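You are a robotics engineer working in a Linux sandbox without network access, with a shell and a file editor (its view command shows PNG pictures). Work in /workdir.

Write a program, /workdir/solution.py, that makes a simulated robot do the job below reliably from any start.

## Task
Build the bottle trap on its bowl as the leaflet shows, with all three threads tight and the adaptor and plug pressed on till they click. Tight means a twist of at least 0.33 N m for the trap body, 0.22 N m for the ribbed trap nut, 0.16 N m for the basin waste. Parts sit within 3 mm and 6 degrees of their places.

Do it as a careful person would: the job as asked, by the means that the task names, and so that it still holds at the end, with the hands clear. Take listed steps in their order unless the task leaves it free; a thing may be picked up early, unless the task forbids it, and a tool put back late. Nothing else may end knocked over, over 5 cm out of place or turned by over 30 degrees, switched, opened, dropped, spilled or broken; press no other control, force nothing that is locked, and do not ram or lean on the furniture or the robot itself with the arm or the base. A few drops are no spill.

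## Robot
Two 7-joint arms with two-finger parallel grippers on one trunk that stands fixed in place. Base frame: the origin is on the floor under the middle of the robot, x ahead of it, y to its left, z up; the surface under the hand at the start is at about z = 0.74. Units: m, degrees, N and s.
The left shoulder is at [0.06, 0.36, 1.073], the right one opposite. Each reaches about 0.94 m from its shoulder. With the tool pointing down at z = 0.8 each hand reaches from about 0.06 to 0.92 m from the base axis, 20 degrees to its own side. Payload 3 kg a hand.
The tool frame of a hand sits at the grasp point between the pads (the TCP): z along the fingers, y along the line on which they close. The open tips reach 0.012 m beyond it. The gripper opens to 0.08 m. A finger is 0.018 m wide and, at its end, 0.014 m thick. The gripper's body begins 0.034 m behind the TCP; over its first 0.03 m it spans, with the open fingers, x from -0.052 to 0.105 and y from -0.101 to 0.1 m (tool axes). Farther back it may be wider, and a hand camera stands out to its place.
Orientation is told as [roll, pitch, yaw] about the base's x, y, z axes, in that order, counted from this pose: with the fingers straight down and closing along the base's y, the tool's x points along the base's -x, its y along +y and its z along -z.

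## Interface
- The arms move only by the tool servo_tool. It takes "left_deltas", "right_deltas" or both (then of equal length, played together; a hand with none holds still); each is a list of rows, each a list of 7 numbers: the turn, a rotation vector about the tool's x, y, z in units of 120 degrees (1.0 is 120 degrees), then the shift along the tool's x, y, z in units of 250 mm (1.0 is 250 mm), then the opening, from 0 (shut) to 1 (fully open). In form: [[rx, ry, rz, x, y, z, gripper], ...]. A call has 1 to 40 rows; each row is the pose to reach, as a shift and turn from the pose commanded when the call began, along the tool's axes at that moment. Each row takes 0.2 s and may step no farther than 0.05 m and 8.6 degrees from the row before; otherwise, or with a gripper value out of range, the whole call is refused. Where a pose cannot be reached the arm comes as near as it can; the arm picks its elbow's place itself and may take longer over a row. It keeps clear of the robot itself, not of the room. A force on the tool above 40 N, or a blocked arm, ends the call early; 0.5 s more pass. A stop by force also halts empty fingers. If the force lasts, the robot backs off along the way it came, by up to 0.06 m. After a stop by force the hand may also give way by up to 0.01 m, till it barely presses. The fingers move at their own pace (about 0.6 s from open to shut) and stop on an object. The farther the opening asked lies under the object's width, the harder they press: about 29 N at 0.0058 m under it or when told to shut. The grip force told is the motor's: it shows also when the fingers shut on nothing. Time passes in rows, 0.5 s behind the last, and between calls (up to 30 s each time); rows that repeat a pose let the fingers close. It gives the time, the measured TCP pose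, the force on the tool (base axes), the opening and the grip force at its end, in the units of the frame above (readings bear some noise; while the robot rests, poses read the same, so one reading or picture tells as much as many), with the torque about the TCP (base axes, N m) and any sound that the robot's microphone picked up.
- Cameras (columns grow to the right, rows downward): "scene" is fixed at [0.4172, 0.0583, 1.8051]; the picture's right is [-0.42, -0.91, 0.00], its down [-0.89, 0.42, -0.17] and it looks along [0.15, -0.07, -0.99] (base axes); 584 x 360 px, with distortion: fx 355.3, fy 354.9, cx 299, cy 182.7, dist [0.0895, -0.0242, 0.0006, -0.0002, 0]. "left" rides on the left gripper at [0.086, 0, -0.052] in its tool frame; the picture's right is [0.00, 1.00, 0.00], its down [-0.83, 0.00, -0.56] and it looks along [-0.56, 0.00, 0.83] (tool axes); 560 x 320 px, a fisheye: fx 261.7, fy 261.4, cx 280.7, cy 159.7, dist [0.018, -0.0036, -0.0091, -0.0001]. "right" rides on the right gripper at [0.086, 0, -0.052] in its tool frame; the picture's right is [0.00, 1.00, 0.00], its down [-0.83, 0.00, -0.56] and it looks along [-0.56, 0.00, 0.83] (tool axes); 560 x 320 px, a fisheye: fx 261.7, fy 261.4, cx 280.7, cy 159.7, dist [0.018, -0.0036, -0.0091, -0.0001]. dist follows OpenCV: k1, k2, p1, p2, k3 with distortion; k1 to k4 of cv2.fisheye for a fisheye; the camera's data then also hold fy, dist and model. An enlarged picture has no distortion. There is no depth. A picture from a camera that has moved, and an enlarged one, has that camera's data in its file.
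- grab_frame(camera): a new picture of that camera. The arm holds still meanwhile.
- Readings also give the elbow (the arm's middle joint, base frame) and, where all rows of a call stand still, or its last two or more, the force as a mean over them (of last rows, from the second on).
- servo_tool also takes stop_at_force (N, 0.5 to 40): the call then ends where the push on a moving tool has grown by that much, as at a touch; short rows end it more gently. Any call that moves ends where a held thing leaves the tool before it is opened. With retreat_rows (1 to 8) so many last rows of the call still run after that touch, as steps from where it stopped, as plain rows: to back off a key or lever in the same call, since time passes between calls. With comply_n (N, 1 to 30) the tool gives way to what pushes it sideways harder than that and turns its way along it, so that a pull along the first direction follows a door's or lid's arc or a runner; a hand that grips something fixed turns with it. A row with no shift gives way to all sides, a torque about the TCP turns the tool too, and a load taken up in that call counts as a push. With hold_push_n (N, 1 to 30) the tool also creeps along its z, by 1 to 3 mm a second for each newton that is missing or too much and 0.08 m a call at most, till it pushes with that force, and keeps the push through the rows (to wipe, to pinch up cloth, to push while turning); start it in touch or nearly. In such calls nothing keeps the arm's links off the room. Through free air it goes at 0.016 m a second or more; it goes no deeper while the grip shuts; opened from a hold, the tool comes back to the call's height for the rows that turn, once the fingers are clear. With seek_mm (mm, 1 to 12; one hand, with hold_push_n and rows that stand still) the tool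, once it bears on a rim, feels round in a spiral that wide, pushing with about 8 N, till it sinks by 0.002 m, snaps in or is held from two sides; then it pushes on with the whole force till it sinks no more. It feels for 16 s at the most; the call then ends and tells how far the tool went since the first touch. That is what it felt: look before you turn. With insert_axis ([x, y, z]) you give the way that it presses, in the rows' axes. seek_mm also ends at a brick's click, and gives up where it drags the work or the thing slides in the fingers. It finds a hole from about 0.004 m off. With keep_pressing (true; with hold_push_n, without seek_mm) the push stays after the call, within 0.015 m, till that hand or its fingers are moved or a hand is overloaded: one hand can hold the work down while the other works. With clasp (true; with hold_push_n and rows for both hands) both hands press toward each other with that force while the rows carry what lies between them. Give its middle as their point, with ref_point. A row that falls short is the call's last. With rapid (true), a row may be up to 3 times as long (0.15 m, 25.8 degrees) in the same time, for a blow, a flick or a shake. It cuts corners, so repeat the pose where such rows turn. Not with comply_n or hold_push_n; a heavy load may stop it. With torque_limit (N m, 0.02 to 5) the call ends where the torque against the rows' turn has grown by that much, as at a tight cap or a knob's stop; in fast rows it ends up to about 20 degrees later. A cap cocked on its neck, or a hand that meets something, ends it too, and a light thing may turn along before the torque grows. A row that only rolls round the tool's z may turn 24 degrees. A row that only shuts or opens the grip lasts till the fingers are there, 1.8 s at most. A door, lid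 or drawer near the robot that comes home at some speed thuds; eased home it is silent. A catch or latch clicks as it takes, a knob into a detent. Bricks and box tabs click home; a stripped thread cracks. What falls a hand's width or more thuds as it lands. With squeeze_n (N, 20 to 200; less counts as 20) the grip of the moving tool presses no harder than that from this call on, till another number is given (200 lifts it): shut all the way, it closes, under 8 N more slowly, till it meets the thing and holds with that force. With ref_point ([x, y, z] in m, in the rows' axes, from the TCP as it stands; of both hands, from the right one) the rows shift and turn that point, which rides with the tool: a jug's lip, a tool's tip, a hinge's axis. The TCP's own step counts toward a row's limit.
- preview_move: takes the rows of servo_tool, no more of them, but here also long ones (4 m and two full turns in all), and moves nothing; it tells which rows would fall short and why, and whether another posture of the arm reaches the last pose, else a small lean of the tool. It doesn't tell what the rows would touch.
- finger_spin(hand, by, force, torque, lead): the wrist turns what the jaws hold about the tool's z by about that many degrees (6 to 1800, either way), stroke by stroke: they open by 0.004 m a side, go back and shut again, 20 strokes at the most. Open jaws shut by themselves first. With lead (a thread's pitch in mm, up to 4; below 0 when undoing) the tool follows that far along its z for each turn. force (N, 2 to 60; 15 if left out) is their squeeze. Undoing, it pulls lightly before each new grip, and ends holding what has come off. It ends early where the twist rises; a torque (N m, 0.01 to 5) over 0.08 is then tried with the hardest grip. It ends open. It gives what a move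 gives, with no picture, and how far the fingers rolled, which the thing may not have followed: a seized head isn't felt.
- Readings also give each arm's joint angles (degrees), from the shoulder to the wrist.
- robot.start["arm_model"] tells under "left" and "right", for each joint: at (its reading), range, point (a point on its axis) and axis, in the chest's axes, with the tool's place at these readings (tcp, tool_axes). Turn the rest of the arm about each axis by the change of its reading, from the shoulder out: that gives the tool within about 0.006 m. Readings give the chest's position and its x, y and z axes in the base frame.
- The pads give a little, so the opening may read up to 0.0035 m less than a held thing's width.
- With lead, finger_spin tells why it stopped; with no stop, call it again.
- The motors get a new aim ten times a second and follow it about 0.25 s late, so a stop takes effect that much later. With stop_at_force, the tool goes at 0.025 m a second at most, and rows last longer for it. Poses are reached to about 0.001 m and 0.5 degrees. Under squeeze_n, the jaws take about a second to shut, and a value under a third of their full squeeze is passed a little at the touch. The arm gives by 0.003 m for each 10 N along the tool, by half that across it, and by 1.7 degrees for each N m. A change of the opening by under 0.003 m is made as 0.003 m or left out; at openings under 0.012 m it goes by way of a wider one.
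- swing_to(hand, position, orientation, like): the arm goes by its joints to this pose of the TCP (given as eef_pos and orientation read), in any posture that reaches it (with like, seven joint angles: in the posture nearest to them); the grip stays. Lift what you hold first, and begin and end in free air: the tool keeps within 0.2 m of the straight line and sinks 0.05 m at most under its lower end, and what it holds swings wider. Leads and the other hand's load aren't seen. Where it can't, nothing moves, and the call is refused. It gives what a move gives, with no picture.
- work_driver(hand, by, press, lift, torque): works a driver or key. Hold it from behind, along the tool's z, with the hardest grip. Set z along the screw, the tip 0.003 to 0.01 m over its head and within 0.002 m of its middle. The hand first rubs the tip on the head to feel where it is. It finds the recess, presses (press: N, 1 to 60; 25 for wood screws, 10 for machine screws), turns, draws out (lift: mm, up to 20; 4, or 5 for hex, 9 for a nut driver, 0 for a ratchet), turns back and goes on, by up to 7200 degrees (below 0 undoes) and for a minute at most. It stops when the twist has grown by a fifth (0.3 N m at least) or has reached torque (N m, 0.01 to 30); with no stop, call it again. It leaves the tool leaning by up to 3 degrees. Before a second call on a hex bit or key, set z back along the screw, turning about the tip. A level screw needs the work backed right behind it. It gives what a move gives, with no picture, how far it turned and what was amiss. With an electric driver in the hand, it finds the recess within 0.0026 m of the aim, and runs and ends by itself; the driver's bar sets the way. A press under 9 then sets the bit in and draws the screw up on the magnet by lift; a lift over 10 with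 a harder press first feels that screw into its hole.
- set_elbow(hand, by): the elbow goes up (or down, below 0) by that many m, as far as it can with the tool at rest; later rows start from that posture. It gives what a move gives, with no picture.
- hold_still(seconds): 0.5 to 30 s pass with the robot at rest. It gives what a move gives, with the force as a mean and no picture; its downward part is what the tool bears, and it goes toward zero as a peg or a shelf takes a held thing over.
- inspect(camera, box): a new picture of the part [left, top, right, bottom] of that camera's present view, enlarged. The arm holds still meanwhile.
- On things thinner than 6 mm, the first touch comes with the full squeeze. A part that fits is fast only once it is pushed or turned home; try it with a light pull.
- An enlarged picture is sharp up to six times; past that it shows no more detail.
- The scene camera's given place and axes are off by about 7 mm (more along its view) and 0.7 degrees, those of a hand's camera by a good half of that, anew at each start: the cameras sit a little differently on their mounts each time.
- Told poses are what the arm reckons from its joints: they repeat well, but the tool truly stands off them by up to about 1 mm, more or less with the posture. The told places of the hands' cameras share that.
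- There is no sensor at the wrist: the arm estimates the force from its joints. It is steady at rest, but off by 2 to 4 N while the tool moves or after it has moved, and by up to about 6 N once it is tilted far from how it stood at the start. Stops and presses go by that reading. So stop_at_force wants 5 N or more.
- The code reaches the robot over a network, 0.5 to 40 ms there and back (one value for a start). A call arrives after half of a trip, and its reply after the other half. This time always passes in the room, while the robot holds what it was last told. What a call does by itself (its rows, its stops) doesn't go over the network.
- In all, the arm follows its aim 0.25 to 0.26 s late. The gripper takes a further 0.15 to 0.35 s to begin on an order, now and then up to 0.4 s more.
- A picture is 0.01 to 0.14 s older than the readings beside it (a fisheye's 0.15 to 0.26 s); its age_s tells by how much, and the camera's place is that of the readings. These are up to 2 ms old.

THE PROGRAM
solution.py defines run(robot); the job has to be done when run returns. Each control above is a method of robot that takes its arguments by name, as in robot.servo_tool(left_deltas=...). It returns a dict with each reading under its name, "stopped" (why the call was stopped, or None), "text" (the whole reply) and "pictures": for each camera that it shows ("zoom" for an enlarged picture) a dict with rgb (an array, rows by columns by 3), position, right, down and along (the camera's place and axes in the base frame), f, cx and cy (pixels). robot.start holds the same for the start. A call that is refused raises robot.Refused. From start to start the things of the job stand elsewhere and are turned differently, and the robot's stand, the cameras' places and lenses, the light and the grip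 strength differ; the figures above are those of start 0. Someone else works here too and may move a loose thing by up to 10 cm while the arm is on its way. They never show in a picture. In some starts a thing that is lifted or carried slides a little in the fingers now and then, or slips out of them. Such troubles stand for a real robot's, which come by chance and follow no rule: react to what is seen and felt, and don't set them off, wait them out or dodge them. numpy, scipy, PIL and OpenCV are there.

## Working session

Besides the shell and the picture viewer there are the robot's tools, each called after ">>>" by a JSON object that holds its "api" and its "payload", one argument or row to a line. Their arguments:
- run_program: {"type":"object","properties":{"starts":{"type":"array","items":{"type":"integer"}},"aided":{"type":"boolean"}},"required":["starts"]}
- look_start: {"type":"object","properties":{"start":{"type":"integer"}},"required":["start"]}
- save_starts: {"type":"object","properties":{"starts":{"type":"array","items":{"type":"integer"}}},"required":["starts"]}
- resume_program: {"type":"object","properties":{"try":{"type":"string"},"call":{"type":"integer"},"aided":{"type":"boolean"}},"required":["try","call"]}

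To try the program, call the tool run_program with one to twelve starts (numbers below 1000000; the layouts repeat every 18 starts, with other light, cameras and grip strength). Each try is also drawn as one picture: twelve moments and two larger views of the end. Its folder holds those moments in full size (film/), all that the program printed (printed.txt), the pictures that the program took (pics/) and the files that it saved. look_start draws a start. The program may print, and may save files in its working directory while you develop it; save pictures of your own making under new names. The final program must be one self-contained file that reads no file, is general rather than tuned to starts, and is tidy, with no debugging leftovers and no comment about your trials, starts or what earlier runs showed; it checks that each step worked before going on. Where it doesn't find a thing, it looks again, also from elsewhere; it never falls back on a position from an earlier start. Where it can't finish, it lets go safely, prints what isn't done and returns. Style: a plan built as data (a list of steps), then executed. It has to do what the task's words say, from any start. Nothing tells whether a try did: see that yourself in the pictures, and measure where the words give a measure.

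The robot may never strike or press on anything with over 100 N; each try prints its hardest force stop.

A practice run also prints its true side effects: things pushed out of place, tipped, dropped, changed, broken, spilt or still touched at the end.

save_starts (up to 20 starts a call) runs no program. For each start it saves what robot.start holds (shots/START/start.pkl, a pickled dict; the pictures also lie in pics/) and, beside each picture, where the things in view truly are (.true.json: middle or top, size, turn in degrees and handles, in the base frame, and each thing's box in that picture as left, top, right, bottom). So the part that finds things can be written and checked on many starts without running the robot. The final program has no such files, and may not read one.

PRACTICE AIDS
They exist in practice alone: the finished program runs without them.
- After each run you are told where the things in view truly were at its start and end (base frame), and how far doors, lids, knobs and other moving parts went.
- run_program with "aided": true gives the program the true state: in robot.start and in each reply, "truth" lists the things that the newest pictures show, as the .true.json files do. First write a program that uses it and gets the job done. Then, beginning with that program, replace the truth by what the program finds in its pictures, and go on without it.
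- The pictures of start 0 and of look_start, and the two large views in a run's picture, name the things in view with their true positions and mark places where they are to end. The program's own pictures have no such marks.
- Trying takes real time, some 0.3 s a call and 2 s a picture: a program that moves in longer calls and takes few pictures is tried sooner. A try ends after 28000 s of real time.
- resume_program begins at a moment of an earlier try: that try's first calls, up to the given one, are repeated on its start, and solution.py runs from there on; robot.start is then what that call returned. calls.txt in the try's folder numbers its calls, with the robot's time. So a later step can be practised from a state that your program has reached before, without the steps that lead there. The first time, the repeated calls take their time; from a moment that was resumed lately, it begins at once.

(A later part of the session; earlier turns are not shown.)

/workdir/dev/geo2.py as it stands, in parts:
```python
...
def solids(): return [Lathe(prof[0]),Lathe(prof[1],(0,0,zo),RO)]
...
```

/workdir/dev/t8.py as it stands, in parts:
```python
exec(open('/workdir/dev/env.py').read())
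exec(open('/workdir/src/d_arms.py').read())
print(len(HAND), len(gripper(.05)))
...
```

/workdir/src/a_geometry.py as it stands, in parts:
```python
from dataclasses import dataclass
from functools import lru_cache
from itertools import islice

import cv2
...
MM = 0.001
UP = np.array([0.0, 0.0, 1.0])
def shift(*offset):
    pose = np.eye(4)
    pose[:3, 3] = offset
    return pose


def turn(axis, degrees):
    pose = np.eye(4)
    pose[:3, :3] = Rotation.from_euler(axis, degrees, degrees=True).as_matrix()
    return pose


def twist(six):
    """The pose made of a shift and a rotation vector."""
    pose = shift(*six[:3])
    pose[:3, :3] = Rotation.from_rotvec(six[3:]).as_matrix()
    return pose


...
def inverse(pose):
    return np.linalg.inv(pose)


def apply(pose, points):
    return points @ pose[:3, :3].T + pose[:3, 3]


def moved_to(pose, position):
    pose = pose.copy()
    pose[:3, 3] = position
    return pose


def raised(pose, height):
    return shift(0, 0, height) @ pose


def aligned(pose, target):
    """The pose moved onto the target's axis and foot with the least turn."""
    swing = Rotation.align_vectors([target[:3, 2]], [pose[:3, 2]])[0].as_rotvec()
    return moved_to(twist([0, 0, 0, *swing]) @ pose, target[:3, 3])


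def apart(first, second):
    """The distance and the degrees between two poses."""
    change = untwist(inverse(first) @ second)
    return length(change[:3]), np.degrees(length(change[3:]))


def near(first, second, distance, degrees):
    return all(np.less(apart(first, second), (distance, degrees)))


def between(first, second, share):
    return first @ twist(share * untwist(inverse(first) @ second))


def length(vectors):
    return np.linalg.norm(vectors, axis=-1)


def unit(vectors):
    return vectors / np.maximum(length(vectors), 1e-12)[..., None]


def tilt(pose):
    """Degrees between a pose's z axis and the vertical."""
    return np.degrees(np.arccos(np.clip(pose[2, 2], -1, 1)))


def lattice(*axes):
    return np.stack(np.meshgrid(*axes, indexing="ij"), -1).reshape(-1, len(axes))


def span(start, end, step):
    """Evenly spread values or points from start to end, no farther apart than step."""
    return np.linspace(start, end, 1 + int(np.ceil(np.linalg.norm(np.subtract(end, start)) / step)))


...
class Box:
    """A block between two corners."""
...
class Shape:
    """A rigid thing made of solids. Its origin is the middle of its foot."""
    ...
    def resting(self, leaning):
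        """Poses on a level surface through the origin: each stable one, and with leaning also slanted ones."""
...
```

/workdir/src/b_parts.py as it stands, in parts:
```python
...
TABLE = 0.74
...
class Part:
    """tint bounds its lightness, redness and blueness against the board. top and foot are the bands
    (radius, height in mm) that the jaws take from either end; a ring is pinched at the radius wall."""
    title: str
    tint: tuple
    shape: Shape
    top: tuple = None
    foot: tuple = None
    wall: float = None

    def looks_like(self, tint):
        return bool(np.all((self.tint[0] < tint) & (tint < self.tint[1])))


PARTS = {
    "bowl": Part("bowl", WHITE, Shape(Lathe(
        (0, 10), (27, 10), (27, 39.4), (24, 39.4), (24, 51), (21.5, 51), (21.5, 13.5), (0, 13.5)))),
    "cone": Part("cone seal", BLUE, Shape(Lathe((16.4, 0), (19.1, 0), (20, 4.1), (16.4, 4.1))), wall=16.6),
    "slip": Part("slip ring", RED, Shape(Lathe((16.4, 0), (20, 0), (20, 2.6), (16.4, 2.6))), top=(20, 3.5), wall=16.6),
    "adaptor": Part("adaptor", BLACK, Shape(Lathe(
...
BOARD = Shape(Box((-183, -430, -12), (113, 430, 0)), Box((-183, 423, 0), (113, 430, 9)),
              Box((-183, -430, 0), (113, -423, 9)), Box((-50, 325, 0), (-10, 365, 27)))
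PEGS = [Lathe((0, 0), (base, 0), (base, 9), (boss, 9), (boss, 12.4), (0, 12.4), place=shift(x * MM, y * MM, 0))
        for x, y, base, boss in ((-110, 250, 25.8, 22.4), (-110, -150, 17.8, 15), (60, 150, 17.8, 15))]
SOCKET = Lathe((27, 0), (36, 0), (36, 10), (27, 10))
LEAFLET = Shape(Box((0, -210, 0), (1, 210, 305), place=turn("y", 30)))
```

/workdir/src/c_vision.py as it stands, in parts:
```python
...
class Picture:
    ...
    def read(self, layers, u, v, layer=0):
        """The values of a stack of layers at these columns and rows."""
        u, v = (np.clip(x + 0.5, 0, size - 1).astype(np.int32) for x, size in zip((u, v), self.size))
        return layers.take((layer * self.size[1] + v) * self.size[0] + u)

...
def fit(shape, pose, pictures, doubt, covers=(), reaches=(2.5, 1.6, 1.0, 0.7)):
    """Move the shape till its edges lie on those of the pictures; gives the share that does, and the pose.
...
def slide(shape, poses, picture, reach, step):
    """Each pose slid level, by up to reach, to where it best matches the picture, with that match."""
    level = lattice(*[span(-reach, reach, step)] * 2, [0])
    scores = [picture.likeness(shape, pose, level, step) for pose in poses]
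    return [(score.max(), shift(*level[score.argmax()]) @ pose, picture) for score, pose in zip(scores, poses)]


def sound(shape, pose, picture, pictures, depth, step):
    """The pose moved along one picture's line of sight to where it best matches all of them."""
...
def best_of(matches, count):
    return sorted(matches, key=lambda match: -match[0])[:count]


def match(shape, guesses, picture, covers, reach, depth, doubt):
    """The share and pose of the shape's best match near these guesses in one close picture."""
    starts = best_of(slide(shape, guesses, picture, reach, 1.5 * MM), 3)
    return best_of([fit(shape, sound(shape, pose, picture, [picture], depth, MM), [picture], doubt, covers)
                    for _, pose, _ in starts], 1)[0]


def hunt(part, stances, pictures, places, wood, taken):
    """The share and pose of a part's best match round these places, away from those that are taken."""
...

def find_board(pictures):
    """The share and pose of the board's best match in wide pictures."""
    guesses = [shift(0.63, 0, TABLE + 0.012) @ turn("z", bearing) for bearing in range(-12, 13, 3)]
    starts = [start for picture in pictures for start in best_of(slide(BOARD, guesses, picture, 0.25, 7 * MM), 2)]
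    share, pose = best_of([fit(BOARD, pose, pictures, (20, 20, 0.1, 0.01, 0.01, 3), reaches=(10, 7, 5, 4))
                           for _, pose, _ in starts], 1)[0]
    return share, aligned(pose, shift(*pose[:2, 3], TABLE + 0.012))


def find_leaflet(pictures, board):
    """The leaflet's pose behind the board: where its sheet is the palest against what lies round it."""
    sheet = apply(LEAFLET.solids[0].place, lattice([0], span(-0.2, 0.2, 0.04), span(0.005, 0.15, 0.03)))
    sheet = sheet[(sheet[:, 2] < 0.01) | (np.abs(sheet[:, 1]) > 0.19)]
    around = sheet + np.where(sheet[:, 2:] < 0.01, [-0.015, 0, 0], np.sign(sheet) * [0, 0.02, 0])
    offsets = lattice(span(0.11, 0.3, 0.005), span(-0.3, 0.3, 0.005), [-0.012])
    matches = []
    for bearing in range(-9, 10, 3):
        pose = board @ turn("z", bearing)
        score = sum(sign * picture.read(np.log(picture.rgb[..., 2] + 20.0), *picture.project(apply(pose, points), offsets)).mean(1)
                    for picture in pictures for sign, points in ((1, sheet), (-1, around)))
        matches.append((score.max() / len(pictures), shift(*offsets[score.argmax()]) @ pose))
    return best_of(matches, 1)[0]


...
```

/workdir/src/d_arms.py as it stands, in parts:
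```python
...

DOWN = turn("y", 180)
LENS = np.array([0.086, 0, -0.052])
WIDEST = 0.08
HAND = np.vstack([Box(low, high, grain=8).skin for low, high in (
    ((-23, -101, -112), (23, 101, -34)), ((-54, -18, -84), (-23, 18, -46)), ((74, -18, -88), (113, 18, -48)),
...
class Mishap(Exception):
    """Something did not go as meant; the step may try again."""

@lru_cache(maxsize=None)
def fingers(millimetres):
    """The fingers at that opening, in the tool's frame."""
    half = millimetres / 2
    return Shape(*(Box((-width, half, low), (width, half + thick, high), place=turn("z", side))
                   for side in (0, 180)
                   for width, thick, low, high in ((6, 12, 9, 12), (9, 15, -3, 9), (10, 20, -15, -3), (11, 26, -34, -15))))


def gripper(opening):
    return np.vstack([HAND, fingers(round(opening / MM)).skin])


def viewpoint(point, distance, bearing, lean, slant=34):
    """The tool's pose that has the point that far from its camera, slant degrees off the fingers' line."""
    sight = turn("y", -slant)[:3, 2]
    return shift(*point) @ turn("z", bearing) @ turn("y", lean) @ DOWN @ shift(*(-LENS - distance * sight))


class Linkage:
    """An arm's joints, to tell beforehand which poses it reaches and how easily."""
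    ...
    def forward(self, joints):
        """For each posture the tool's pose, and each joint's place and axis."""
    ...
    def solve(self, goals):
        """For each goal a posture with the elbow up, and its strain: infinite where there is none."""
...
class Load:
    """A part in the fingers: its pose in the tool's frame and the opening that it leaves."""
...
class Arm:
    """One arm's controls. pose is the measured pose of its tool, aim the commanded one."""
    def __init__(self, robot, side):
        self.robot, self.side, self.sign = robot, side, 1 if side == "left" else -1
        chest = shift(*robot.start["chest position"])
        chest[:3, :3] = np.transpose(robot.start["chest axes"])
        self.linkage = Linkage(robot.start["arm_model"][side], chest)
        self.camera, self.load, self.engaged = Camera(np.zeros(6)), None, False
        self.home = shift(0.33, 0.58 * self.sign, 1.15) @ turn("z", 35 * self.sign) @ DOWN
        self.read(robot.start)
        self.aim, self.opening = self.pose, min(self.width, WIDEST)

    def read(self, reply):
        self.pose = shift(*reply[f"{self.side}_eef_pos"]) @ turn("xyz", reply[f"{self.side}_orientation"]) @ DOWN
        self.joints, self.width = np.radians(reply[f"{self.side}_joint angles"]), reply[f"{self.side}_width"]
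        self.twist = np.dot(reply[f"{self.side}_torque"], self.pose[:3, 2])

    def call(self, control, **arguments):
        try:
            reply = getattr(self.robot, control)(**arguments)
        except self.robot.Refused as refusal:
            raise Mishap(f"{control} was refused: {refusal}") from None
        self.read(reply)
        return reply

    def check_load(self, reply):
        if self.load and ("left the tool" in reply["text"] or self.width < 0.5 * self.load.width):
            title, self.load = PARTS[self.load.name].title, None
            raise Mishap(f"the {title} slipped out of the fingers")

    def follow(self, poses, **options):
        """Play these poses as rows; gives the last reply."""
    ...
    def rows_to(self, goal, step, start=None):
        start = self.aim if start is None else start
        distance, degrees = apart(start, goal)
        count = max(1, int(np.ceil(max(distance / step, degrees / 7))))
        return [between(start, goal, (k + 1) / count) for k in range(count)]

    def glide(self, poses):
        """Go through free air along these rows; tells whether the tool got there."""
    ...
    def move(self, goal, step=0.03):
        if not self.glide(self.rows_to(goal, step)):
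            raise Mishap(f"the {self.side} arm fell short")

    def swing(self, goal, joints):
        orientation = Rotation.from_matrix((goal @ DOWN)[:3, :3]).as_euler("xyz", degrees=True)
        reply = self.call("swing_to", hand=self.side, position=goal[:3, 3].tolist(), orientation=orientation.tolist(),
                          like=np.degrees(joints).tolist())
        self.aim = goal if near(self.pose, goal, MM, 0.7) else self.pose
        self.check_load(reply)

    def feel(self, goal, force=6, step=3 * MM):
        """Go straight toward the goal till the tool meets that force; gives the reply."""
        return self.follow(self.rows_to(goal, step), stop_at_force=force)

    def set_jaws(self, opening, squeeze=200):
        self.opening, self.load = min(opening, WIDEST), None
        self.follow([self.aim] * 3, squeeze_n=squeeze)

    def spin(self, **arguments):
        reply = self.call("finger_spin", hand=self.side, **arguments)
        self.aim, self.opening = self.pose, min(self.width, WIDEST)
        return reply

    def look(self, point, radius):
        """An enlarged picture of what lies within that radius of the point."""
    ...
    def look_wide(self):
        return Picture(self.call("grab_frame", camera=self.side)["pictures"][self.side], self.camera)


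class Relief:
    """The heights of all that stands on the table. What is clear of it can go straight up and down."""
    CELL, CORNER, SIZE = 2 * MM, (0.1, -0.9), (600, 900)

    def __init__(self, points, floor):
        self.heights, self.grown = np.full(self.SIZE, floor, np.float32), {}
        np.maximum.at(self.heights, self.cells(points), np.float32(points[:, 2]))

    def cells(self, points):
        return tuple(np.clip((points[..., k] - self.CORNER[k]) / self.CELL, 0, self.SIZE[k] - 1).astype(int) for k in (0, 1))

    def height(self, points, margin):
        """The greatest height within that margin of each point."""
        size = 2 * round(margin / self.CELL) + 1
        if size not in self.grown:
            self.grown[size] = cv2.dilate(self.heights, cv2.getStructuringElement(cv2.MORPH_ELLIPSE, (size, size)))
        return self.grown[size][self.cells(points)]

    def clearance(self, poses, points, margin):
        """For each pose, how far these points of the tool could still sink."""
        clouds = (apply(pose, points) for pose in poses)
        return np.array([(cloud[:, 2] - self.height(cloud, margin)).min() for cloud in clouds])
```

```bash
cd /workdir; for r in 018 019 020 021 022 023 024; do echo == $r; grep -a -E "spin|snap|TOUCH|twist" runs/${r}_start0/printed.txt | cut -c1-420 | head -14; done; ls view pics | head -40
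```

```text
== 018
mv r [0.6834 0.0003 0.8768] w0.0393 g28.7 F[ 1.8  2.  -4.2] stopped in row 8 (right hand): TOUCH
spin r [0.6818 0.0008 0.8758] [0.2, 0.0, -0.1] w0.0605 g0.0 F[ 3.4  0.  -0.8] T[0.04, 0.37, -0.06] t81.1 fingers rolled: 180.0 | strokes: 3
spin r [ 0.6823 -0.0001  0.8713] [0.2, -0.2, -51.5] w0.0603 g0.1 F[ 2.  -1.  -0.5] T[0.22, 0.32, -0.05] t145.9 fingers rolled: 770.0 | strokes: 7 | stopped: the twist at the wrist rose to the torque asked for
== 019
mv l [ 0.6833 -0.0001  0.8962] w0.0308 g17.5 F[-0.2  0.   0. ] stopped in row 17 (left hand): TOUCH
mv r [ 0.5723 -0.1662  0.776 ] w0.014 g0.0 F[ 1.9 -0.4  0.5] stopped in row 6 (right hand): TOUCH
mv r [ 0.6824 -0.0163  0.92  ] w0.0046 g17.7 F[ 1.8  0.1 -0.1] stopped in row 9 (right hand): TOUCH
mv l [ 0.6823 -0.0009  0.8891] w0.0389 g19.0 F[-1.8 -0.6  0. ] stopped in row 14 (left hand): TOUCH
mv r [0.682  0.0003 0.8886] w0.0483 g20.0 F[ 2.3 -0.2  0.5] stopped in row 18 (right hand): TOUCH
spin r [0.6816 0.0003 0.8828] [0.1, 0.0, 38.6] w0.0729 g0.1 F[0.9 1.  0.6] T[0.02, 0.29, -0.15] t291.7 fingers rolled: 913.0 | strokes: 7 | stopped: the twist at the wrist rose to the torque asked for
== 020
mv r [0.6833 0.0002 0.933 ] w0.0478 g28.6 F[ 2.3  0.7 -0.1] stopped in row 11 (right hand): TOUCH
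mv r [0.6851 0.0016 0.9215] [0.2, -0.9, 0.0] w0.0478 g28.9 F[-4.8 -3.7 31.3] T[-0.02, 0.08, -0.09] t313.4 heard: snap
mv l [0.6835 0.0005 0.9679] w0.0573 g23.1 F[-0.7 -0.5  1.2] stopped in row 11 (left hand): TOUCH
spin l [0.6825 0.0015 0.9674] [-0.2, 0.3, 119.8] w0.0722 g0.1 F[0.5 0.7 0. ] T[-0.19, 0.01, -0.03] t396.3 fingers rolled: 1140.0 | strokes: 7
== 021
spin r [0.6827 0.     0.884 ] [0.1, -0.1, -11.3] w0.0729 g0.0 F[ 1.3 -0.2  0. ] T[0.13, 0.04, -0.02] t308.3 fingers rolled: 2.0 | strokes: 2 | stopped: the twist at the wrist rose to the torque asked for
spin r [0.6829 0.0002 0.9051] [0.2, 0.0, -29.9] w0.0483 g0.0 F[ 1.  0. -2.] T[0.06, 0.17, 0.05] t315.8 fingers rolled: 30.0 | strokes: 1
spin r [0.6824 0.0002 0.8837] [0.1, 0.1, -22.4] w0.0736 g0.2 F[ 1.   2.1 -2.3] T[-0.12, 0.04, -0.04] t330.9 fingers rolled: 17.0 | strokes: 2 | stopped: the twist at the wrist rose to the torque asked for
spin r [ 0.6824 -0.0004  0.883 ] [0.1, -0.3, -25.0] w0.0736 g0.0 F[-0.3  0.4 -1.5] T[0.1, 0.07, -0.12] t349.4 fingers rolled: 60.0 | strokes: 2
spin r [ 0.683  -0.0002  0.9052] [-0.2, 0.1, -29.9] w0.0485 g0.1 F[ 0.6  0.8 -0.2] T[-0.17, 0.08, -0.07] t357.4 fingers rolled: 30.0 | strokes: 1
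spin r [0.6831 0.0002 0.8829] [0.2, 0.1, -60.3] w0.0738 g0.1 F[ 3.1  0.6 -1.6] T[0.0, 0.37, -0.09] t368.5 fingers rolled: 60.0 | strokes: 1
spin r [ 0.6827 -0.0001  0.8824] [0.0, 0.2, -59.8] w0.0729 g0.0 F[ 2.3  0.6 -1.2] T[0.08, 0.24, -0.02] t380.1 fingers rolled: 60.0 | strokes: 1
spin r [0.6824 0.0006 0.8827] [-0.1, -0.4, -60.1] w0.0729 g0.2 F[ 0.1 -0.6 -1.1] T[0.12, 0.14, -0.14] t391.5 fingers rolled: 60.0 | strokes: 1
== 022
== 023
== 024
spin r [0.6822 0.0015 0.9657] [-0.1, 0.2, -80.2] w0.0718 g0.0 F[ 1.4 -1.   0.4] T[0.21, 0.06, -0.03] t414.8 fingers rolled: 1040.0 | strokes: 7
spin r [0.6828 0.002  0.965 ] [-0.2, 0.2, 68.4] w0.0718 g0.0 F[ 3.1  0.9 -2.3] T[-0.1, 0.27, -0.13] t436.7 fingers rolled: 22.0 | strokes: 2 | stopped: the twist at the wrist rose to the torque asked for
mv l [ 0.6834 -0.0001  0.973 ] [0.2, 0.2, 0.1] w0.0508 g28.8 F[ 0.2 -0.2  0.3] T[0.18, -0.15, 0.14] t462.1 stopped in row 18 (left hand): TOUCH
mv l [ 0.6847 -0.001   0.9721] [0.0, -0.4, 0.1] w0.0506 g28.8 F[-3.1  3.  28.8] T[0.34, -0.09, 0.03] t469.1 heard: snap
pics:

view:
a.png
b.png
c.png
```

```bash
cd /workdir; for r in 021 022 023; do echo == $r; sed -n '/^def run/,$p' runs/${r}_start0/solution.py | head -40;  cut -c1-260 runs/${r}_start0/printed.txt | head -60; done; ls runs/024_start0
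```

```text
== 021
def run(robot):
    global VERB
    A = Arm(robot, 'left'); B = Arm(robot, 'right'); t0 = time.time(); VERB = True
    for tq in (.30, .42, .55, .7, .9, 1.2):
        B.move(at(BOWL,.95), D); B.move(at(BOWL,.883))
        r = B.spin(by=60, force=15, torque=tq, lead=2.5); truth(r, 'ribbed trap nut', 'trap body')
        if 'crack' in r['text']: break
        if tq in (.30, .55):
            B.move(at(BOWL,.905), D)
            truth(B.spin(by=30, force=15, torque=.2), 'inlet pipe')
    print(time.time()-t0)
mv r [ 0.683  -0.0006  0.9507] [0.2, 0.0, -0.3] w0.0729 g0.0 F[ 3.2  0.5 -3.2] T[0.04, 0.32, -0.05] t294.1 
mv r [ 0.6829 -0.0004  0.8844] [0.2, 0.0, 0.0] w0.0729 g0.1 F[-0.4  3.4 -1.8] T[-0.24, -0.08, -0.05] t295.1 
spin r [0.6827 0.     0.884 ] [0.1, -0.1, -11.3] w0.0729 g0.0 F[ 1.3 -0.2  0. ] T[0.13, 0.04, -0.02] t308.3 fingers rolled: 2.0 | strokes: 2 | stopped: the twist at the wrist rose to the torque asked for
   TRUE trap body [0.682, -0.014, 0.834] yaw -91.0 tilt 0 [0.796, 0.872]
   TRUE ribbed trap nut [0.683, 0.0, 0.873] yaw 80.0 tilt 0 [0.863, 0.883]
mv r [ 0.6832 -0.0006  0.9049] [0.0, 0.0, 0.3] w0.0729 g0.1 F[1.8 0.6 0.6] T[-0.08, 0.17, -0.16] t309.2 
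spin r [0.6829 0.0002 0.9051] [0.2, 0.0, -29.9] w0.0483 g0.0 F[ 1.  0. -2.] T[0.06, 0.17, 0.05] t315.8 fingers rolled: 30.0 | strokes: 1
   TRUE inlet pipe [0.682, 0.001, 0.864] yaw -108.0 tilt 0 [0.82, 0.908]
mv r [ 0.6831 -0.0002  0.9501] [-0.4, 0.1, 0.0] w0.0483 g0.1 F[ 2.5 -1.2 -1.5] T[0.11, 0.31, -0.05] t317.3 
mv r [ 0.6829 -0.0002  0.8839] [-0.4, 0.1, -0.1] w0.049 g2.1 F[2.2 2.1 1.8] T[0.12, 0.09, -0.12] t318.2 
spin r [0.6824 0.0002 0.8837] [0.1, 0.1, -22.4] w0.0736 g0.2 F[ 1.   2.1 -2.3] T[-0.12, 0.04, -0.04] t330.9 fingers rolled: 17.0 | strokes: 2 | stopped: the twist at the wrist rose to the torque asked for
   TRUE trap body [0.683, -0.014, 0.834] yaw -89.0 tilt 0 [0.796, 0.872]
   TRUE ribbed trap nut [0.683, 0.0, 0.873] yaw 82.0 tilt 0 [0.863, 0.883]
mv r [ 0.6828 -0.0004  0.9504] [0.1, -0.1, -0.1] w0.0736 g0.0 F[ 1.4 -0.6 -2.5] T[0.0, 0.16, 0.02] t332.0 
mv r [0.6831 0.0001 0.8838] [0.2, -0.1, -0.3] w0.0736 g0.0 F[ 1.7  0.9 -1.6] T[-0.13, 0.25, 0.02] t332.9 
spin r [ 0.6824 -0.0004  0.883 ] [0.1, -0.3, -25.0] w0.0736 g0.0 F[-0.3  0.4 -1.5] T[0.1, 0.07, -0.12] t349.4 fingers rolled: 60.0 | strokes: 2
   TRUE trap body [0.682, -0.014, 0.834] yaw -94.0 tilt 0 [0.795, 0.872]
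   TRUE ribbed trap nut [0.684, -0.001, 0.873] yaw 76.0 tilt 0 [0.863, 0.883]
mv r [ 0.6829 -0.0004  0.905 ] [0.1, 0.0, 0.2] w0.0736 g0.0 F[ 1.9  0.6 -1. ] T[0.04, 0.17, 0.04] t350.8 
spin r [ 0.683  -0.0002  0.9052] [-0.2, 0.1, -29.9] w0.0485 g0.1 F[ 0.6  0.8 -0.2] T[-0.17, 0.08, -0.07] t357.4 fingers rolled: 30.0 | strokes: 1
   TRUE inlet pipe [0.683, 0.0, 0.864] yaw -137.0 tilt 0 [0.82, 0.908]
mv r [0.683  0.0009 0.9498] [0.0, 0.0, 0.1] w0.0485 g0.1 F[ 1.9  2.3 -1.4] T[-0.16, 0.2, 0.01] t358.7 
mv r [0.6829 0.0002 0.8828] [0.0, 0.0, -0.1] w0.049 g1.0 F[0.4 1.4 0.6] T[-0.17, -0.1, -0.08] t359.6 
spin r [0.6831 0.0002 0.8829] [0.2, 0.1, -60.3] w0.0738 g0.1 F[ 3.1  0.6 -1.6] T[0.0, 0.37, -0.09] t368.5 fingers rolled: 60.0 | strokes: 1
   TRUE trap body [0.682, -0.014, 0.834] yaw -94.0 tilt 0 [0.795, 0.872]
   TRUE ribbed trap nut [0.683, 0.001, 0.873] yaw 75.0 tilt 0 [0.863, 0.883]
mv r [0.6832 0.0007 0.9497] [-0.1, 0.2, 0.4] w0.0738 g0.0 F[3.  1.2 0.2] T[-0.07, 0.28, -0.12] t370.6 
mv r [0.683  0.0004 0.8824] [-0.1, 0.2, 0.1] w0.0738 g0.1 F[ 3.2  0.3 -0.6] T[-0.02, 0.18, 0.02] t371.6 
spin r [ 0.6827 -0.0001  0.8824] [0.0, 0.2, -59.8] w0.0729 g0.0 F[ 2.3  0.6 -1.2] T[0.08, 0.24, -0.02] t380.1 fingers rolled: 60.0 | strokes: 1
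   TRUE trap body [0.682, -0.014, 0.834] yaw -94.0 tilt 0 [0.796, 0.872]
   TRUE ribbed trap nut [0.683, 0.0, 0.873] yaw 74.0 tilt 0 [0.863, 0.883]
mv r [ 0.6832 -0.0001  0.9499] [-0.4, -0.1, 0.1] w0.0729 g0.1 F[ 2.2  0.7 -1.5] T[0.1, 0.29, -0.06] t382.2 
mv r [0.6831 0.0001 0.8828] [-0.3, -0.1, -0.2] w0.0729 g0.2 F[ 2.8 -0.4  0.5] T[0.15, 0.25, -0.05] t383.1 
spin r [0.6824 0.0006 0.8827] [-0.1, -0.4, -60.1] w0.0729 g0.2 F[ 0.1 -0.6 -1.1] T[0.12, 0.14, -0.14] t391.5 fingers rolled: 60.0 | strokes: 1
   TRUE trap body [0.682, -0.014, 0.834] yaw -94.0 tilt 0 [0.795, 0.872]
   TRUE ribbed trap nut [0.683, 0.0, 0.873] yaw 74.0 tilt 0 [0.863, 0.883]
254.98721075057983
== 022
def run(robot):
    global VERB
    A = Arm(robot, 'left'); B = Arm(robot, 'right'); t0 = time.time()
    def twist(z, yaw, steps):
        B.move(at(BOWL,.90), w=.078); B.move(at(BOWL,.90), Rz(yaw)@D); B.move(at(BOWL,z))
        r = B.move(w=0, hold=3, squeeze_n=200); print('T0', r['right_torque'], 'g', r['right_gripper_force'])
        for a in steps:
            rows = B.rows(B.cp, Rz(yaw-a)@D, 0, ang=1.5, hold=2)
            r = robot.servo_tool(right_deltas=rows); B.take(r); B.cR = Rz(yaw-a)@D
            print(a, 'Tz', r['right_torque'][2], 'yaw', r['right_orientation'][2], 'body', find(r,'trap body')['yaw'], 'bowl', (find(r,'trap bowl') or {}).get('yaw'), extra(r))
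            if 'crack' in r['text']: return True
        B.move(w=.078, hold=3)
    twist(.872, 0, (2,4,6,8,11,15,20,30)) or twist(.848, 90, (2,4,6,8,11,15,20,30))
    print(time.time()-t0)
mv r [ 0.6831 -0.0002  0.9002] w0.0782 g0.1 F[ 0.8  0.6 -0.9] 
mv r [0.6833 0.0002 0.9004] w0.0782 g0.0 F[ 3.4  1.  -1.2] 
mv r [ 0.6832 -0.0002  0.8726] w0.0782 g0.0 F[ 2.6 -0.7 -2. ] 
mv r [ 0.6832 -0.0003  0.872 ] w0.0389 g28.5 F[ 1.4 -1.9 -0.6] 
T0 [0.21, 0.18, 0.04] g 28.5
2 Tz 0.04 yaw -1.8 body -90.0 bowl -91.0 
4 Tz 0.27 yaw -3.3 body -91.0 bowl -92.0 
6 Tz 0.42 yaw -5.0 body -93.0 bowl -93.0 
8 Tz 0.52 yaw -7.1 body -93.0 bowl -93.0 
11 Tz 0.39 yaw -10.1 body -93.0 bowl -93.0 
15 Tz 0.31 yaw -14.5 body -93.0 bowl -93.0 
20 Tz 0.14 yaw -19.4 body -93.0 bowl -93.0 
30 Tz 0.55 yaw -28.8 body -94.0 bowl -93.0 
mv r [0.6829 0.     0.8717] w0.0777 g0.0 F[ 2.1  1.1 -1.6] 
mv r [0.6829 0.0001 0.9004] w0.0777 g0.1 F[ 1.7  0.2 -2. ] 
mv r [ 0.6827 -0.0006  0.8996] w0.0777 g0.0 F[ 1.4  0.7 -0.3] 
mv r [ 0.6833 -0.0002  0.848 ] w0.0777 g0.1 F[2.  0.5 1.2] 
mv r [ 0.6828 -0.0002  0.8475] w0.0538 g29.1 F[ 0.5  0.  -0.1] 
T0 [0.06, 0.09, 0.02] g 29.1
2 Tz 0.42 yaw 88.9 body -94.0 bowl -93.0 
4 Tz 0.47 yaw 87.0 body -94.0 bowl -93.0 
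6 Tz 0.89 yaw 85.5 body -95.0 bowl -93.0 
8 Tz 0.98 yaw 83.7 body -97.0 bowl -93.0 
11 Tz 1.05 yaw 81.0 body -98.0 bowl -93.0 
15 Tz 0.78 yaw 76.7 body -100.0 bowl -93.0 
20 Tz 0.64 yaw 71.3 body -100.0 bowl -93.0 
30 Tz 0.25 yaw 60.8 body -100.0 bowl -93.0 
mv r [0.6829 0.0001 0.8479] w0.0777 g0.1 F[ 1.2  0.1 -1.4] 
124.27752542495728
== 023
def run(robot):
    global VERB
    A = Arm(robot, 'left'); B = Arm(robot, 'right'); VERB = True; out = []
    p, R = look_R(np.array([.55,.28,1.06]), [.55,-.15,1.06], [0,0,-1.])
    A.move(p, R, w=0)
    for yaw in (0, 90, -90, 180):
        if yaw == 180: B.move([.55,-.15,1.0], Rz(90)@D)
        if yaw == -90: B.move([.55,-.15,1.0], D)
        B.move([.55,-.15,1.0], Rz(yaw)@D)
        r = robot.inspect(camera='left', box=[170,40,390,260]); out.append((r['pictures']['zoom'], B.p, B.R, B.q))
    pickle.dump(out, open('hand.pkl','wb'))
mv l [0.5502 0.1887 1.1024] [0.7, -55.8, -90.7] w0.0 g22.5 F[ 0.3 -0.8 -1.8] T[0.03, 0.05, -0.01] t3.1 
mv r [ 0.5502 -0.1502  1.0002] [0.0, 0.1, 0.0] w0.08 g0.0 F[3.6 2.  0. ] T[-0.14, 0.38, -0.02] t4.0 
mv r [ 0.5498 -0.1497  1.    ] [0.2, 0.1, 90.0] w0.08 g0.1 F[ 2.9 -0.2 -1.9] T[0.01, 0.37, -0.04] t7.0 
mv r [ 0.5503 -0.1498  1.0001] [0.0, 0.1, -0.2] w0.08 g0.0 F[ 2.9  1.1 -0.8] T[-0.01, 0.29, -0.12] t10.0 
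mv r [ 0.5506 -0.15    1.0003] [-0.1, -0.2, -90.2] w0.08 g0.1 F[ 2.  -0.1 -0.6] T[0.11, 0.15, -0.08] t13.0 
mv r [ 0.5501 -0.1499  1.0003] [0.2, 0.1, 90.1] w0.08 g0.0 F[-0.4 -0.8 -2.3] T[0.02, -0.1, -0.04] t18.1 
mv r [ 0.55   -0.1501  0.9998] [-0.2, -0.1, -179.9] w0.08 g0.0 F[ 2.1 -0.3 -0.9] T[0.1, 0.13, 0.03] t21.0 
calls.txt
film
film.png
pics
printed.txt
solution.py
```

```bash
cd /workdir; python3 - <<'E'
import re
def sub(f,a,b):
    s=open(f).read(); assert s.count(a)==1,(f,a,s.count(a)); open(f,'w').write(s.replace(a,b))
f='src/b_parts.py'
sub(f,'''(radius, height in mm) that the jaws take from either end; a ring is pinched at the radius wall."""''','''(radius, height in mm) that the jaws take from either end; a ring is pinched at the radius wall.
    A part with no foot band is the same either way up."""''')
sub(f,'''LEAFLET = Shape(Box((0, -210, 0), (1, 210, 305), place=turn("y", 30)))''','''LEAFLET = Box((-8, -218, 0), (8, 218, 315), place=turn("y", 30))''')
f='src/c_vision.py'
sub(f,'LEAFLET.solids[0].place','LEAFLET.place')
sub(f,'''    starts = best_of(slide(shape, guesses, picture, reach, 1.5 * MM), 3)
    return best_of([fit(shape, sound(shape, pose, picture, [picture], depth, MM), [picture], doubt, covers)
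                    for _, pose, _ in starts], 1)[0]''','''    starts = [sound(shape, pose, picture, [picture], depth, MM)
              for _, pose, _ in best_of(slide(shape, guesses, picture, reach, 1.5 * MM), 4)]
    return best_of([fit(shape, pose, [picture], doubt, covers) for pose in guesses[:1] + starts], 1)[0]''')
f='src/d_arms.py'
sub(f,'''def viewpoint(point, distance, bearing, lean, slant=34):
    """The tool's pose that has the point that far from its camera, slant degrees off the fingers' line."""
    sight = turn("y", -slant)[:3, 2]
    return shift(*point) @ turn("z", bearing) @ turn("y", lean) @ DOWN @ shift(*(-LENS - distance * sight))


''','')
sub(f,'''        self.home = shift(0.33, 0.58 * self.sign, 1.15) @ turn("z", 35 * self.sign) @ DOWN
''','''        self.home = shift(0.36, 0.56 * self.sign, 1.15) @ turn("z", 30 * self.sign) @ DOWN
''')
sub(f,'''        if self.load and ("left the tool" in reply["text"] or self.width < 0.5 * self.load.width):
            title, self.load = PARTS[self.load.name].title, None
            raise Mishap(f"the {title} slipped out of the fingers")''','''        if self.load and ("left the tool" in reply["text"] or self.width < 0.5 * self.load.width):
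            load, self.load = self.load, None
            raise Drop(load.name, self.pose @ load.pose)''')
sub(f,'''@lru_cache(maxsize=None)''','''class Drop(Mishap):
    def __init__(self, name, pose):
        super().__init__(f"the {PARTS[name].title} slipped out of the fingers")
        self.name, self.pose = name, pose


@lru_cache(maxsize=None)''')
sub(f,'''    def feel(self, goal, force=6, step=3 * MM):
        """Go straight toward the goal till the tool meets that force; gives the reply."""
        return self.follow(self.rows_to(goal, step), stop_at_force=force)
''','''    def feel(self, goal, force=6, step=3 * MM):
        """Go straight toward the goal, slower at the end, till the tool meets that force; gives the reply."""
        last = between(goal, self.aim, min(1, 0.01 / max(apart(goal, self.aim)[0], MM)))
        return self.follow(self.rows_to(last, step) + self.rows_to(goal, min(step, 1.5 * MM), last), stop_at_force=force)

    def rise(self, height):
        self.move(raised(self.aim, height), 0.015)
''')
sub(f,'''        self.aim, self.opening = self.pose, min(self.width, WIDEST)
        return reply
''','''        self.aim, self.opening = self.pose, min(self.width, WIDEST)
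        wound, eased = self.linkage.forward(self.joints * [[1] * 7, [1] * 6 + [0.85]])[0]
        self.move(self.aim @ inverse(wound) @ eased)
        return reply

    def mean_twist(self):
        """The torque about the fingers' line while the tool rests."""
        twists = []
        for _ in range(3):
            self.call("hold_still", seconds=0.5)
            twists.append(self.twist)
        return np.mean(twists)

    def viewpoint(self, point, distance, yaw, lean, slant):
        """The pose, leaning outward, that has the point that far from the camera and slant degrees off the fingers."""
        x, y, _ = point - self.linkage.points[1]
        return (shift(*point) @ turn("z", np.degrees(np.arctan2(y, x))) @ turn("y", -lean) @ turn("z", yaw) @ DOWN
                @ shift(*(-LENS - distance * turn("y", -slant)[:3, 2])))
''')
s=open(f).read(); i=s.index('class Relief:'); relief=s[i:]; open(f,'w').write(s[:i].rstrip()+'\n')
open('src/e_bench.py','w').write('''# ---------------------------------------------------------------- the bench

'''+relief+'''

class Bench:
    """Where all things stand. poses has the parts that are found and in no hand, stack the names of those
    that are mounted, and hints the places where the others were last known."""

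    def __init__(self):
        self.board = self.leaflet = None
        self.poses, self.stack, self.hints = {}, ["bowl"], {}

    def lose(self, name, pose):
        self.poses.pop(name, None)
        self.hints[name] = moved_to(self.board, [*pose[:2, 3], self.board[2, 3]])

    def loose(self):
        return [name for name in self.poses if name not in self.stack]

    def middle(self, name):
        return apply(self.poses[name], PARTS[name].shape.middle)

    def skin(self, name):
        return apply(self.poses[name], PARTS[name].shape.skin)

    def top(self, names):
        return max([self.skin(name)[:, 2].max() for name in names], default=TABLE + 0.04)

    def seat(self, onto, height):
        """The level pose over a mounted part, that many mm above the bowl's foot."""
        x, y, _ = apply(self.poses[onto], UP * PARTS[onto].shape.height)
        return shift(x, y, self.board[2, 3] + height * MM)

    def on_peg(self, name):
        pose = self.poses[name]
        return tilt(pose) < 4 and any(near(moved_to(self.board, pose[:3, 3]), raised(self.board @ peg.place, 9 * MM), 0.012, 1)
                                      for peg in PEGS) and pose[2, 3] > self.board[2, 3] + 5 * MM

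    def covers(self, name, point):
        """The other parts that may hide some of what is at this point."""
        return [(PARTS[other].shape, pose) for other, pose in self.poses.items()
                if other != name and length((self.middle(other) - point)[:2]) < 0.12]

    def wood(self):
        return apply(self.board, lattice(span(-0.17, 0.1, 0.015), span(-0.41, 0.41, 0.015), [0]))

    def taken(self, point):
        """Whether the leaflet or a known part is at this point."""
        x, y, _ = apply(inverse(self.leaflet), point)
        return (x > 0 and abs(y) < 0.21) or any(length(self.middle(name) - point) < 0.025 for name in self.poses)

    def relief(self, without=(), floor=TABLE, more=()):
        points = [self.skin(name) for name in self.poses if name not in without] + [np.zeros((1, 3)), *more]
        if self.board is not None:
            points += [apply(self.board, thing.skin) for thing in (BOARD, SOCKET, *PEGS)] + [apply(self.leaflet, LEAFLET.skin)]
        return Relief(np.vstack(points), floor)

    def free_spot(self, point):
        """A level pose on a bare stretch of the board, near the point and well off the bowl."""
        spots = lattice(span(-0.14, 0.05, 0.015), span(-0.36, 0.36, 0.015), [0])
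        spots = apply(self.board, spots[length(spots) > 0.16])
        relief = self.relief()
        crowding = sum(relief.height(spots, margin) > self.board[2, 3] + MM for margin in (0.036, 0.05, 0.064))
        return shift(*spots[np.argmin(crowding + length(spots - point))])


@dataclass
class Grip:
    """A way to take a part: at a band (radius, height in mm), closing along the direction across, with the
    fingers leaning off the part's axis. A pinch takes a ring's wall, that many mm off its middle."""
    band: tuple
    across: np.ndarray
    lean: float = 0
    pinch: float = 0

    @property
    def opening(self):
        return (14 if self.pinch else 2 * self.band[0] + 16) * MM

    def on(self, pose):
        """The tool's pose for a part at this pose."""
        axis, frame = pose[:3, 2], pose.copy()
        ahead = unit(np.cross(self.across, axis))
        frame[:3, :2] = np.c_[ahead, np.cross(axis, ahead)]
        frame = frame @ shift(0, self.pinch * MM, self.band[1] * MM)
        if self.pinch:
            frame = aligned(frame, shift(*frame[:3, 3]))
        return frame @ turn("y", self.lean) @ DOWN @ shift(0, 0, -4 * MM)

    def held(self):
        """The pose of a part that is held so, in the tool's frame."""
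        return inverse(replace(self, across=np.eye(3)[1]).on(np.eye(4)))

    def awkwardness(self, pose):
        return (min(abs(self.lean), 180 - abs(self.lean)) ** 2 + (180 - tilt(self.on(pose))) ** 2) / 500
''')
sub('src/a_geometry.py','from dataclasses import dataclass\n','from dataclasses import dataclass, replace\n')
sub('src/a_geometry.py','from itertools import islice\n','')
E
cat > src/f_job.py <<'E'
# ---------------------------------------------------------------- getting about and finding things

HEADINGS = [turn("z", bearing)[:3, 1] for bearing in range(0, 360, 15)]
HOVER = 0.07
SURE = 0.5


class Scout:
    """Moves the arms over the bench and keeps the bench up to date with what their cameras see."""

    def __init__(self, robot):
        self.arms, self.bench = [Arm(robot, "left"), Arm(robot, "right")], Bench()
        self.chance, self.setbacks = np.random.default_rng(0), 0

    def other(self, arm):
        return self.arms[arm is self.arms[0]]

    def cruise(self, arm, goal):
        """Go up, over all that is in the way, and down to the goal, turning as the joints allow."""
        (joints,), (strain,) = arm.linkage.solve([goal])
        if np.isinf(strain):
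            raise Mishap(f"the {arm.side} arm can't reach there")
        count = 2 + int(max(apart(arm.aim, goal)[0] / 0.03, np.abs(joints - arm.joints).max() / 0.1))
        poses = arm.linkage.forward(np.linspace(arm.joints, joints, count))[0]
        poses[:, :3, 3] = np.linspace(arm.aim[:3, 3], goal[:3, 3], count)
        poses[0], poses[-1] = arm.aim, goal
        points, other = [gripper(arm.width)], self.other(arm)
        if arm.load:
            points.append(apply(arm.load.pose, PARTS[arm.load.name].shape.skin))
        relief = self.bench.relief(floor=self.bench.top(self.bench.loose()),
                                   more=[apply(other.pose, gripper(other.width))] * other.engaged)
        lacking = 0.015 - relief.clearance(poses, np.vstack(points), 0.02)
        rows_apart = np.abs(np.arange(count) - np.arange(count)[:, None])
        lifts = np.maximum(lacking - 0.02 * np.maximum(rows_apart - 1, 0), 0).max(1)
        rows = [arm.aim]
        for pose in [*map(raised, poses, lifts), goal]:
            rows += arm.rows_to(pose, 0.04, rows[-1])
        if not arm.glide(rows[1:]):
            arm.glide(arm.rows_to(raised(arm.aim, 0.06), 0.02))
            arm.swing(raised(goal, lifts.max() + 0.06), joints)
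            arm.move(goal)

    def park(self, arm):
        if not arm.engaged and not near(arm.pose, arm.home, 0.02, 10):
            self.cruise(arm, arm.home)

    def travel(self, arm, goal):
        self.park(self.other(arm))
        self.cruise(arm, goal)

    def rate(self, arm, poses, opening, meant=(), leeway=0.0, approach=UP * HOVER):
        """The cost of each pose: infinite where the hand meets something or the arm can't go.

        The hand may come close to the parts that are meant, and sink into things by leeway."""
        poses, points, others = np.array(poses), gripper(opening), self.bench.relief(meant)
        room = np.minimum(self.bench.relief().clearance(poses, points, 2 * MM), others.clearance(poses, points, 6 * MM))
        free, costs = room + leeway > 1.5 * MM, np.full(len(poses), np.inf)
        if free.any():
            poses = poses[free]
            strains = arm.linkage.solve(np.r_[poses, shift(*approach) @ poses])[1].reshape(2, -1)
            costs[free] = (strains.mean(0) + 2 * (others.clearance(poses, points, 16 * MM) + leeway < 0)
                           + [apart(arm.pose, pose)[1] / 200 for pose in poses]
                           + self.setbacks * self.chance.random(len(poses)))
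        return costs

    def view(self, arm, point, distance, radius, yaws=range(-180, 180, 30), leans=(0, 15, 30, 45), slant=34):
        """Go and take a picture of what is round the point; None where the arm can't."""
        for lean in leans:
            poses = [arm.viewpoint(point, distance, yaw, lean, slant) for yaw in yaws]
            costs = self.rate(arm, poses, arm.width, leeway=-0.01, approach=UP * 0.01)
            if np.isfinite(costs.min()):
                self.travel(arm, poses[costs.argmin()])
                return arm.look(point, radius)
        return None

    def covers(self, name, point):
        """All that may hide the named part at this point: other parts, fingers and what they hold."""
        covers = self.bench.covers(name, point)
        for arm in self.arms:
            if length(arm.pose[:3, 3] - point) < 0.2:
                covers.append((fingers(round(arm.width / MM)), arm.pose))
                if arm.load and arm.load.name != name:
                    covers.append((PARTS[arm.load.name].shape, arm.pose @ arm.load.pose))
        return covers

    def recognise(self, name, guesses, picture, reach, doubt=(4, 4, 4, 6, 6, 6)):
        """The part's pose in a close picture, near one of the guesses; None if it isn't there."""
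        shape = PARTS[name].shape
        share, pose = match(shape, guesses, picture, self.covers(name, guesses[0][:3, 3]), reach, reach, doubt)
        return pose if share > SURE else None

    def find_bench(self):
        """Find the board and the leaflet from high above."""
        pictures = []
        for ahead, aside in ((0.45, 0.28), (0.55, 0.2), (0.38, 0.36)):
            for arm in self.arms:
                self.cruise(arm, shift(ahead, aside * arm.sign, 1.15) @ turn("y", 10) @ DOWN)
                pictures.append(arm.look_wide())
            share, board = find_board(pictures)
            if share > 0.35:
                self.bench.board, self.bench.leaflet = board, find_leaflet(pictures, board)[1]
                self.bench.poses["bowl"] = board
                return
        raise Mishap("the board is not in sight")

    def calibrate(self, arm):
        """Find how the arm's camera sits, and the bowl, from views of the bowl from several sides."""
        bench, shape, mark = self.bench, PARTS["bowl"].shape, UP * 0.045
        views = ((0.3, 0, (0, 15, 30), 18), (0.19, -80, (0, 15, 30), 34), (0.19, -40, (30, 45), 34),
                 (0.17, 0, (0, 15, 30), 40), (0.19, 40, (20, 35), 28), (0.19, 80, (0, 15, 30), 34))
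        pictures = [self.view(arm, apply(bench.board, mark), distance, 0.055, [yaw], leans, slant)
                    for distance, yaw, leans, slant in views]
        for reach in (0.014, 0.003):
            matches = [(picture, *match(shape, [bench.board], picture, [], reach, reach, (5, 5, 5, 1, 1, 1)))
                       for picture in filter(None, pictures)]
            sightings = [(picture, apply(pose, mark)) for picture, share, pose in matches if share > SURE]
            if len(sightings) < 3:
                self.find_bench()
                raise Mishap("the bowl is not in sight")
            point = calibrate(arm.camera, sightings, apply(bench.board, mark)[2])
            bench.board = bench.poses["bowl"] = moved_to(bench.board, [*point[:2], bench.board[2, 3]])

    def scan(self, names, aims, distance, yaws, places):
        """Take pictures of the aims and hunt for these parts in them; gives those that are still missing."""
        bench, pictures = self.bench, []
        for aim in aims:
            arm = min((arm for arm in self.arms if not arm.engaged), key=lambda arm: length(arm.linkage.points[1] - aim))
            pictures += filter(None, [self.view(arm, aim, distance, 0.48 * distance, [yaw], slant=26) for yaw in yaws])
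        for upset in (False, True):
            for name in [name for name in names if name not in bench.poses]:
                part = PARTS[name]
                stances = [pose for pose in part.shape.resting([22, 158] * upset)
                           if (upset or (tilt(pose) < 1 if part.shape.round else 80 < tilt(pose) < 100))
                           and (part.foot or tilt(pose) < 91)]
                share, pose = hunt(part, stances, pictures, places, bench.wood(), bench.taken)
                if share > SURE:
                    bench.poses[name] = levelled(part.shape, pose)
        return [name for name in names if name not in bench.poses]

    def scan_bench(self, names, yaw):
        aims = apply(self.bench.board, lattice([-0.05], [0.52, 0.32, 0.11, -0.11, -0.32, -0.52], [0]))
        places = apply(self.bench.board, lattice(span(-0.27, 0.27, 0.09), span(-0.54, 0.54, 0.09), [0]))
        return self.scan(names, aims, 0.45, [yaw], places)

    def search(self, name):
        """Look for a part where it was last known, then everywhere from several sides."""
        hint = self.bench.hints.get(name)
        if hint is not None and not self.scan([name], [hint[:3, 3]], 0.33, [-40, 40],
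                                              apply(hint, lattice(*[span(-0.135, 0.135, 0.09)] * 2, [0]))):
            return
        if all(self.scan_bench([name], yaw) for yaw in self.chance.permutation([-45, 0, 45])):
            raise Mishap(f"the {PARTS[name].title} is not in sight")

    def survey(self):
        self.find_bench()
        for arm in self.arms[::-1]:
            self.calibrate(arm)
        missing = self.scan_bench([name for name in PARTS if name not in self.bench.poses], 0)
        if missing:
            self.scan_bench(missing, 45)


# ---------------------------------------------------------------- handling the parts

class Fitter(Scout):
    """Picks parts up, sets them down and fastens them."""

    def grips(self, name, flipping):
        """The ways to take a loose part, the handiest first, each with the pose that it goes by."""
        part, pose = PARTS[name], self.bench.poses[name]
        poses = [pose] if part.foot else [pose, pose @ shift(*2 * part.shape.middle) @ DOWN]
        if part.wall and not (part.top and self.bench.on_peg(name)):
            kinds = [((0, 5), lean, side * part.wall) for lean in range(-30, 31, 15) for side in (1, -1)]
        elif flipping:
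            kinds = [(part.foot, lean, 0) for lean in (180, 165, -165, 150, -150, 135, -135)]
        else:
            kinds = [(part.top, lean, 0) for lean in range(-90, 91, 15)]
        grips = [(Grip(band, across, lean, pinch), pose) for pose in poses for across in HEADINGS for band, lean, pinch in kinds
                 if (np.sign(pinch) * across @ pose[:3, 2] <= -0.95 * np.sin(np.radians(tilt(pose))) + 1e-6 and tilt(pose) < 45
                     if pinch else abs(across @ pose[:3, 2]) < 0.15)]
        return sorted([(grip, pose) for grip, pose in grips if tilt(grip.on(pose)) > 110], key=lambda way: way[0].awkwardness(way[1]))

    def placings(self, arm, held, seat, opening):
        """The cost and the tool's pose of the best way to set a held part on its seat."""
        pinched = opening < 0.02
        if pinched:
            seat = moved_to(seat, [*seat[:2, 3], self.bench.relief().height(seat[:3, 3], 0.026) - 3 * MM])
        poses = [seat @ turn("z", bearing) @ inverse(held) for bearing in range(0, 360, 15)]
        costs = self.rate(arm, poses, opening, self.bench.stack, 0.01 * pinched, UP * 0.09)
        return costs.min(), poses[costs.argmin()]

    def choose(self, name, seat):
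        """The arm and grip that best take a part to its seat, or with no seat to the other hand; None if none do."""
        ways, onward = self.grips(name, seat is None), {}
        for first in range(0, len(ways), 72):
            batch, choices = ways[first:first + 72], []
            for arm in self.arms:
                costs = self.rate(arm, [grip.on(pose) for grip, pose in batch], batch[0][0].opening, [name],
                                  0.01 * bool(batch[0][0].pinch))
                for cost, (grip, pose) in zip(costs, batch):
                    kind = arm.side, grip.lean, grip.pinch
                    if np.isfinite(cost) and kind not in onward:
                        onward[kind] = 0 if seat is None else self.placings(arm, grip.held(), seat, grip.opening)[0]
                    choices.append((cost + onward.get(kind, 0) + grip.awkwardness(pose), arm, grip, pose))
            cost, arm, grip, pose = min(choices, key=lambda choice: choice[0])
            if np.isfinite(cost):
                self.bench.poses[name] = pose
                return arm, grip
        return None

    def look_again(self, arm, name, reach=0.012):
        """Bring a loose part's pose up to date from close by; tells whether it is as good as unchanged."""
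        bench, shape = self.bench, PARTS[name].shape
        known = bench.poses[name]
        pose = self.recognise(name, [known], arm.look(bench.middle(name), shape.radius + 0.02), reach)
        if pose is None:
            bench.lose(name, known)
            return False
        bench.poses[name] = levelled(shape, pose)
        return near(known, bench.poses[name], reach, 12)

    def lever(self, arm, name, grip):
        """Tip a ring that hugs its peg, so that the wall to be pinched stands clear."""
        pose, side = self.bench.poses[name], np.sign(grip.pinch)
        radius = PARTS[name].shape.solids[0].section[:, 0].mean()
        self.straddle(arm, name, Grip((25, 5), grip.across))
        arm.set_jaws(2 * radius + MM)
        hinge = moved_to(arm.aim @ DOWN, pose[:3, 3] - side * radius * grip.across)
        tipping = hinge @ turn("x", 6 * side) @ inverse(hinge)
        slip = shift(*-3 * MM * side * grip.across)
        arm.follow([tipping @ arm.aim, slip @ tipping @ arm.aim])
        arm.set_jaws(0.066)
        self.bench.poses[name] = slip @ hinge @ turn("x", 9 * side) @ inverse(hinge) @ pose
        arm.rise(0.025)
        arm.move(raised(grip.on(self.bench.poses[name]), HOVER))

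    def straddle(self, arm, name, grip):
        """From above, lower the open fingers round a part."""
        goal = grip.on(self.bench.poses[name])
        arm.opening = grip.opening
        arm.move(raised(goal, 0.045))
        for _ in range(2):
            arm.feel(goal, 5 if grip.pinch else 7)
            if arm.pose[2, 3] - goal[2, 3] < (9 if grip.pinch else 2.5) * MM:
                return
        arm.rise(0.05)
        raise Mishap(f"the fingers met something on their way to the {PARTS[name].title}")

    def clasp(self, arm, name, grip):
        """Shut the fingers on a part and check their width."""
        arm.set_jaws(0, 20 if PARTS[name].wall else 200)
        low, high = (1.5, 8) if grip.pinch else (2 * grip.band[0] - 5, 2 * grip.band[0] + 3)
        if not low * MM < arm.width < high * MM:
            arm.set_jaws(grip.opening)
            raise Mishap(f"the fingers missed the {PARTS[name].title}")

    def pick(self, name, seat):
        """Take a part so that it can go to its seat; gives the arm, or None where there is no such grip."""
        bench = self.bench
        for _ in range(4):
            if name not in bench.poses:
                self.search(name)
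            choice = self.choose(name, seat)
            if choice is None:
                return None
            arm, grip = choice
            self.travel(arm, raised(grip.on(bench.poses[name]), HOVER))
            arm.set_jaws(0.066 if grip.pinch else grip.opening)
            if not self.look_again(arm, name):
                continue
            if name == "seal" and bench.on_peg(name):
                self.lever(arm, name, grip)
                if not self.look_again(arm, name) or bench.on_peg(name):
                    continue
            arm.set_jaws(grip.opening)
            self.straddle(arm, name, grip)
            self.clasp(arm, name, grip)
            pose = bench.poses.pop(name)
            arm.load = Load(name, grip.held() if grip.pinch else inverse(arm.pose) @ pose, arm.width)
            arm.rise(0.03)
            return arm
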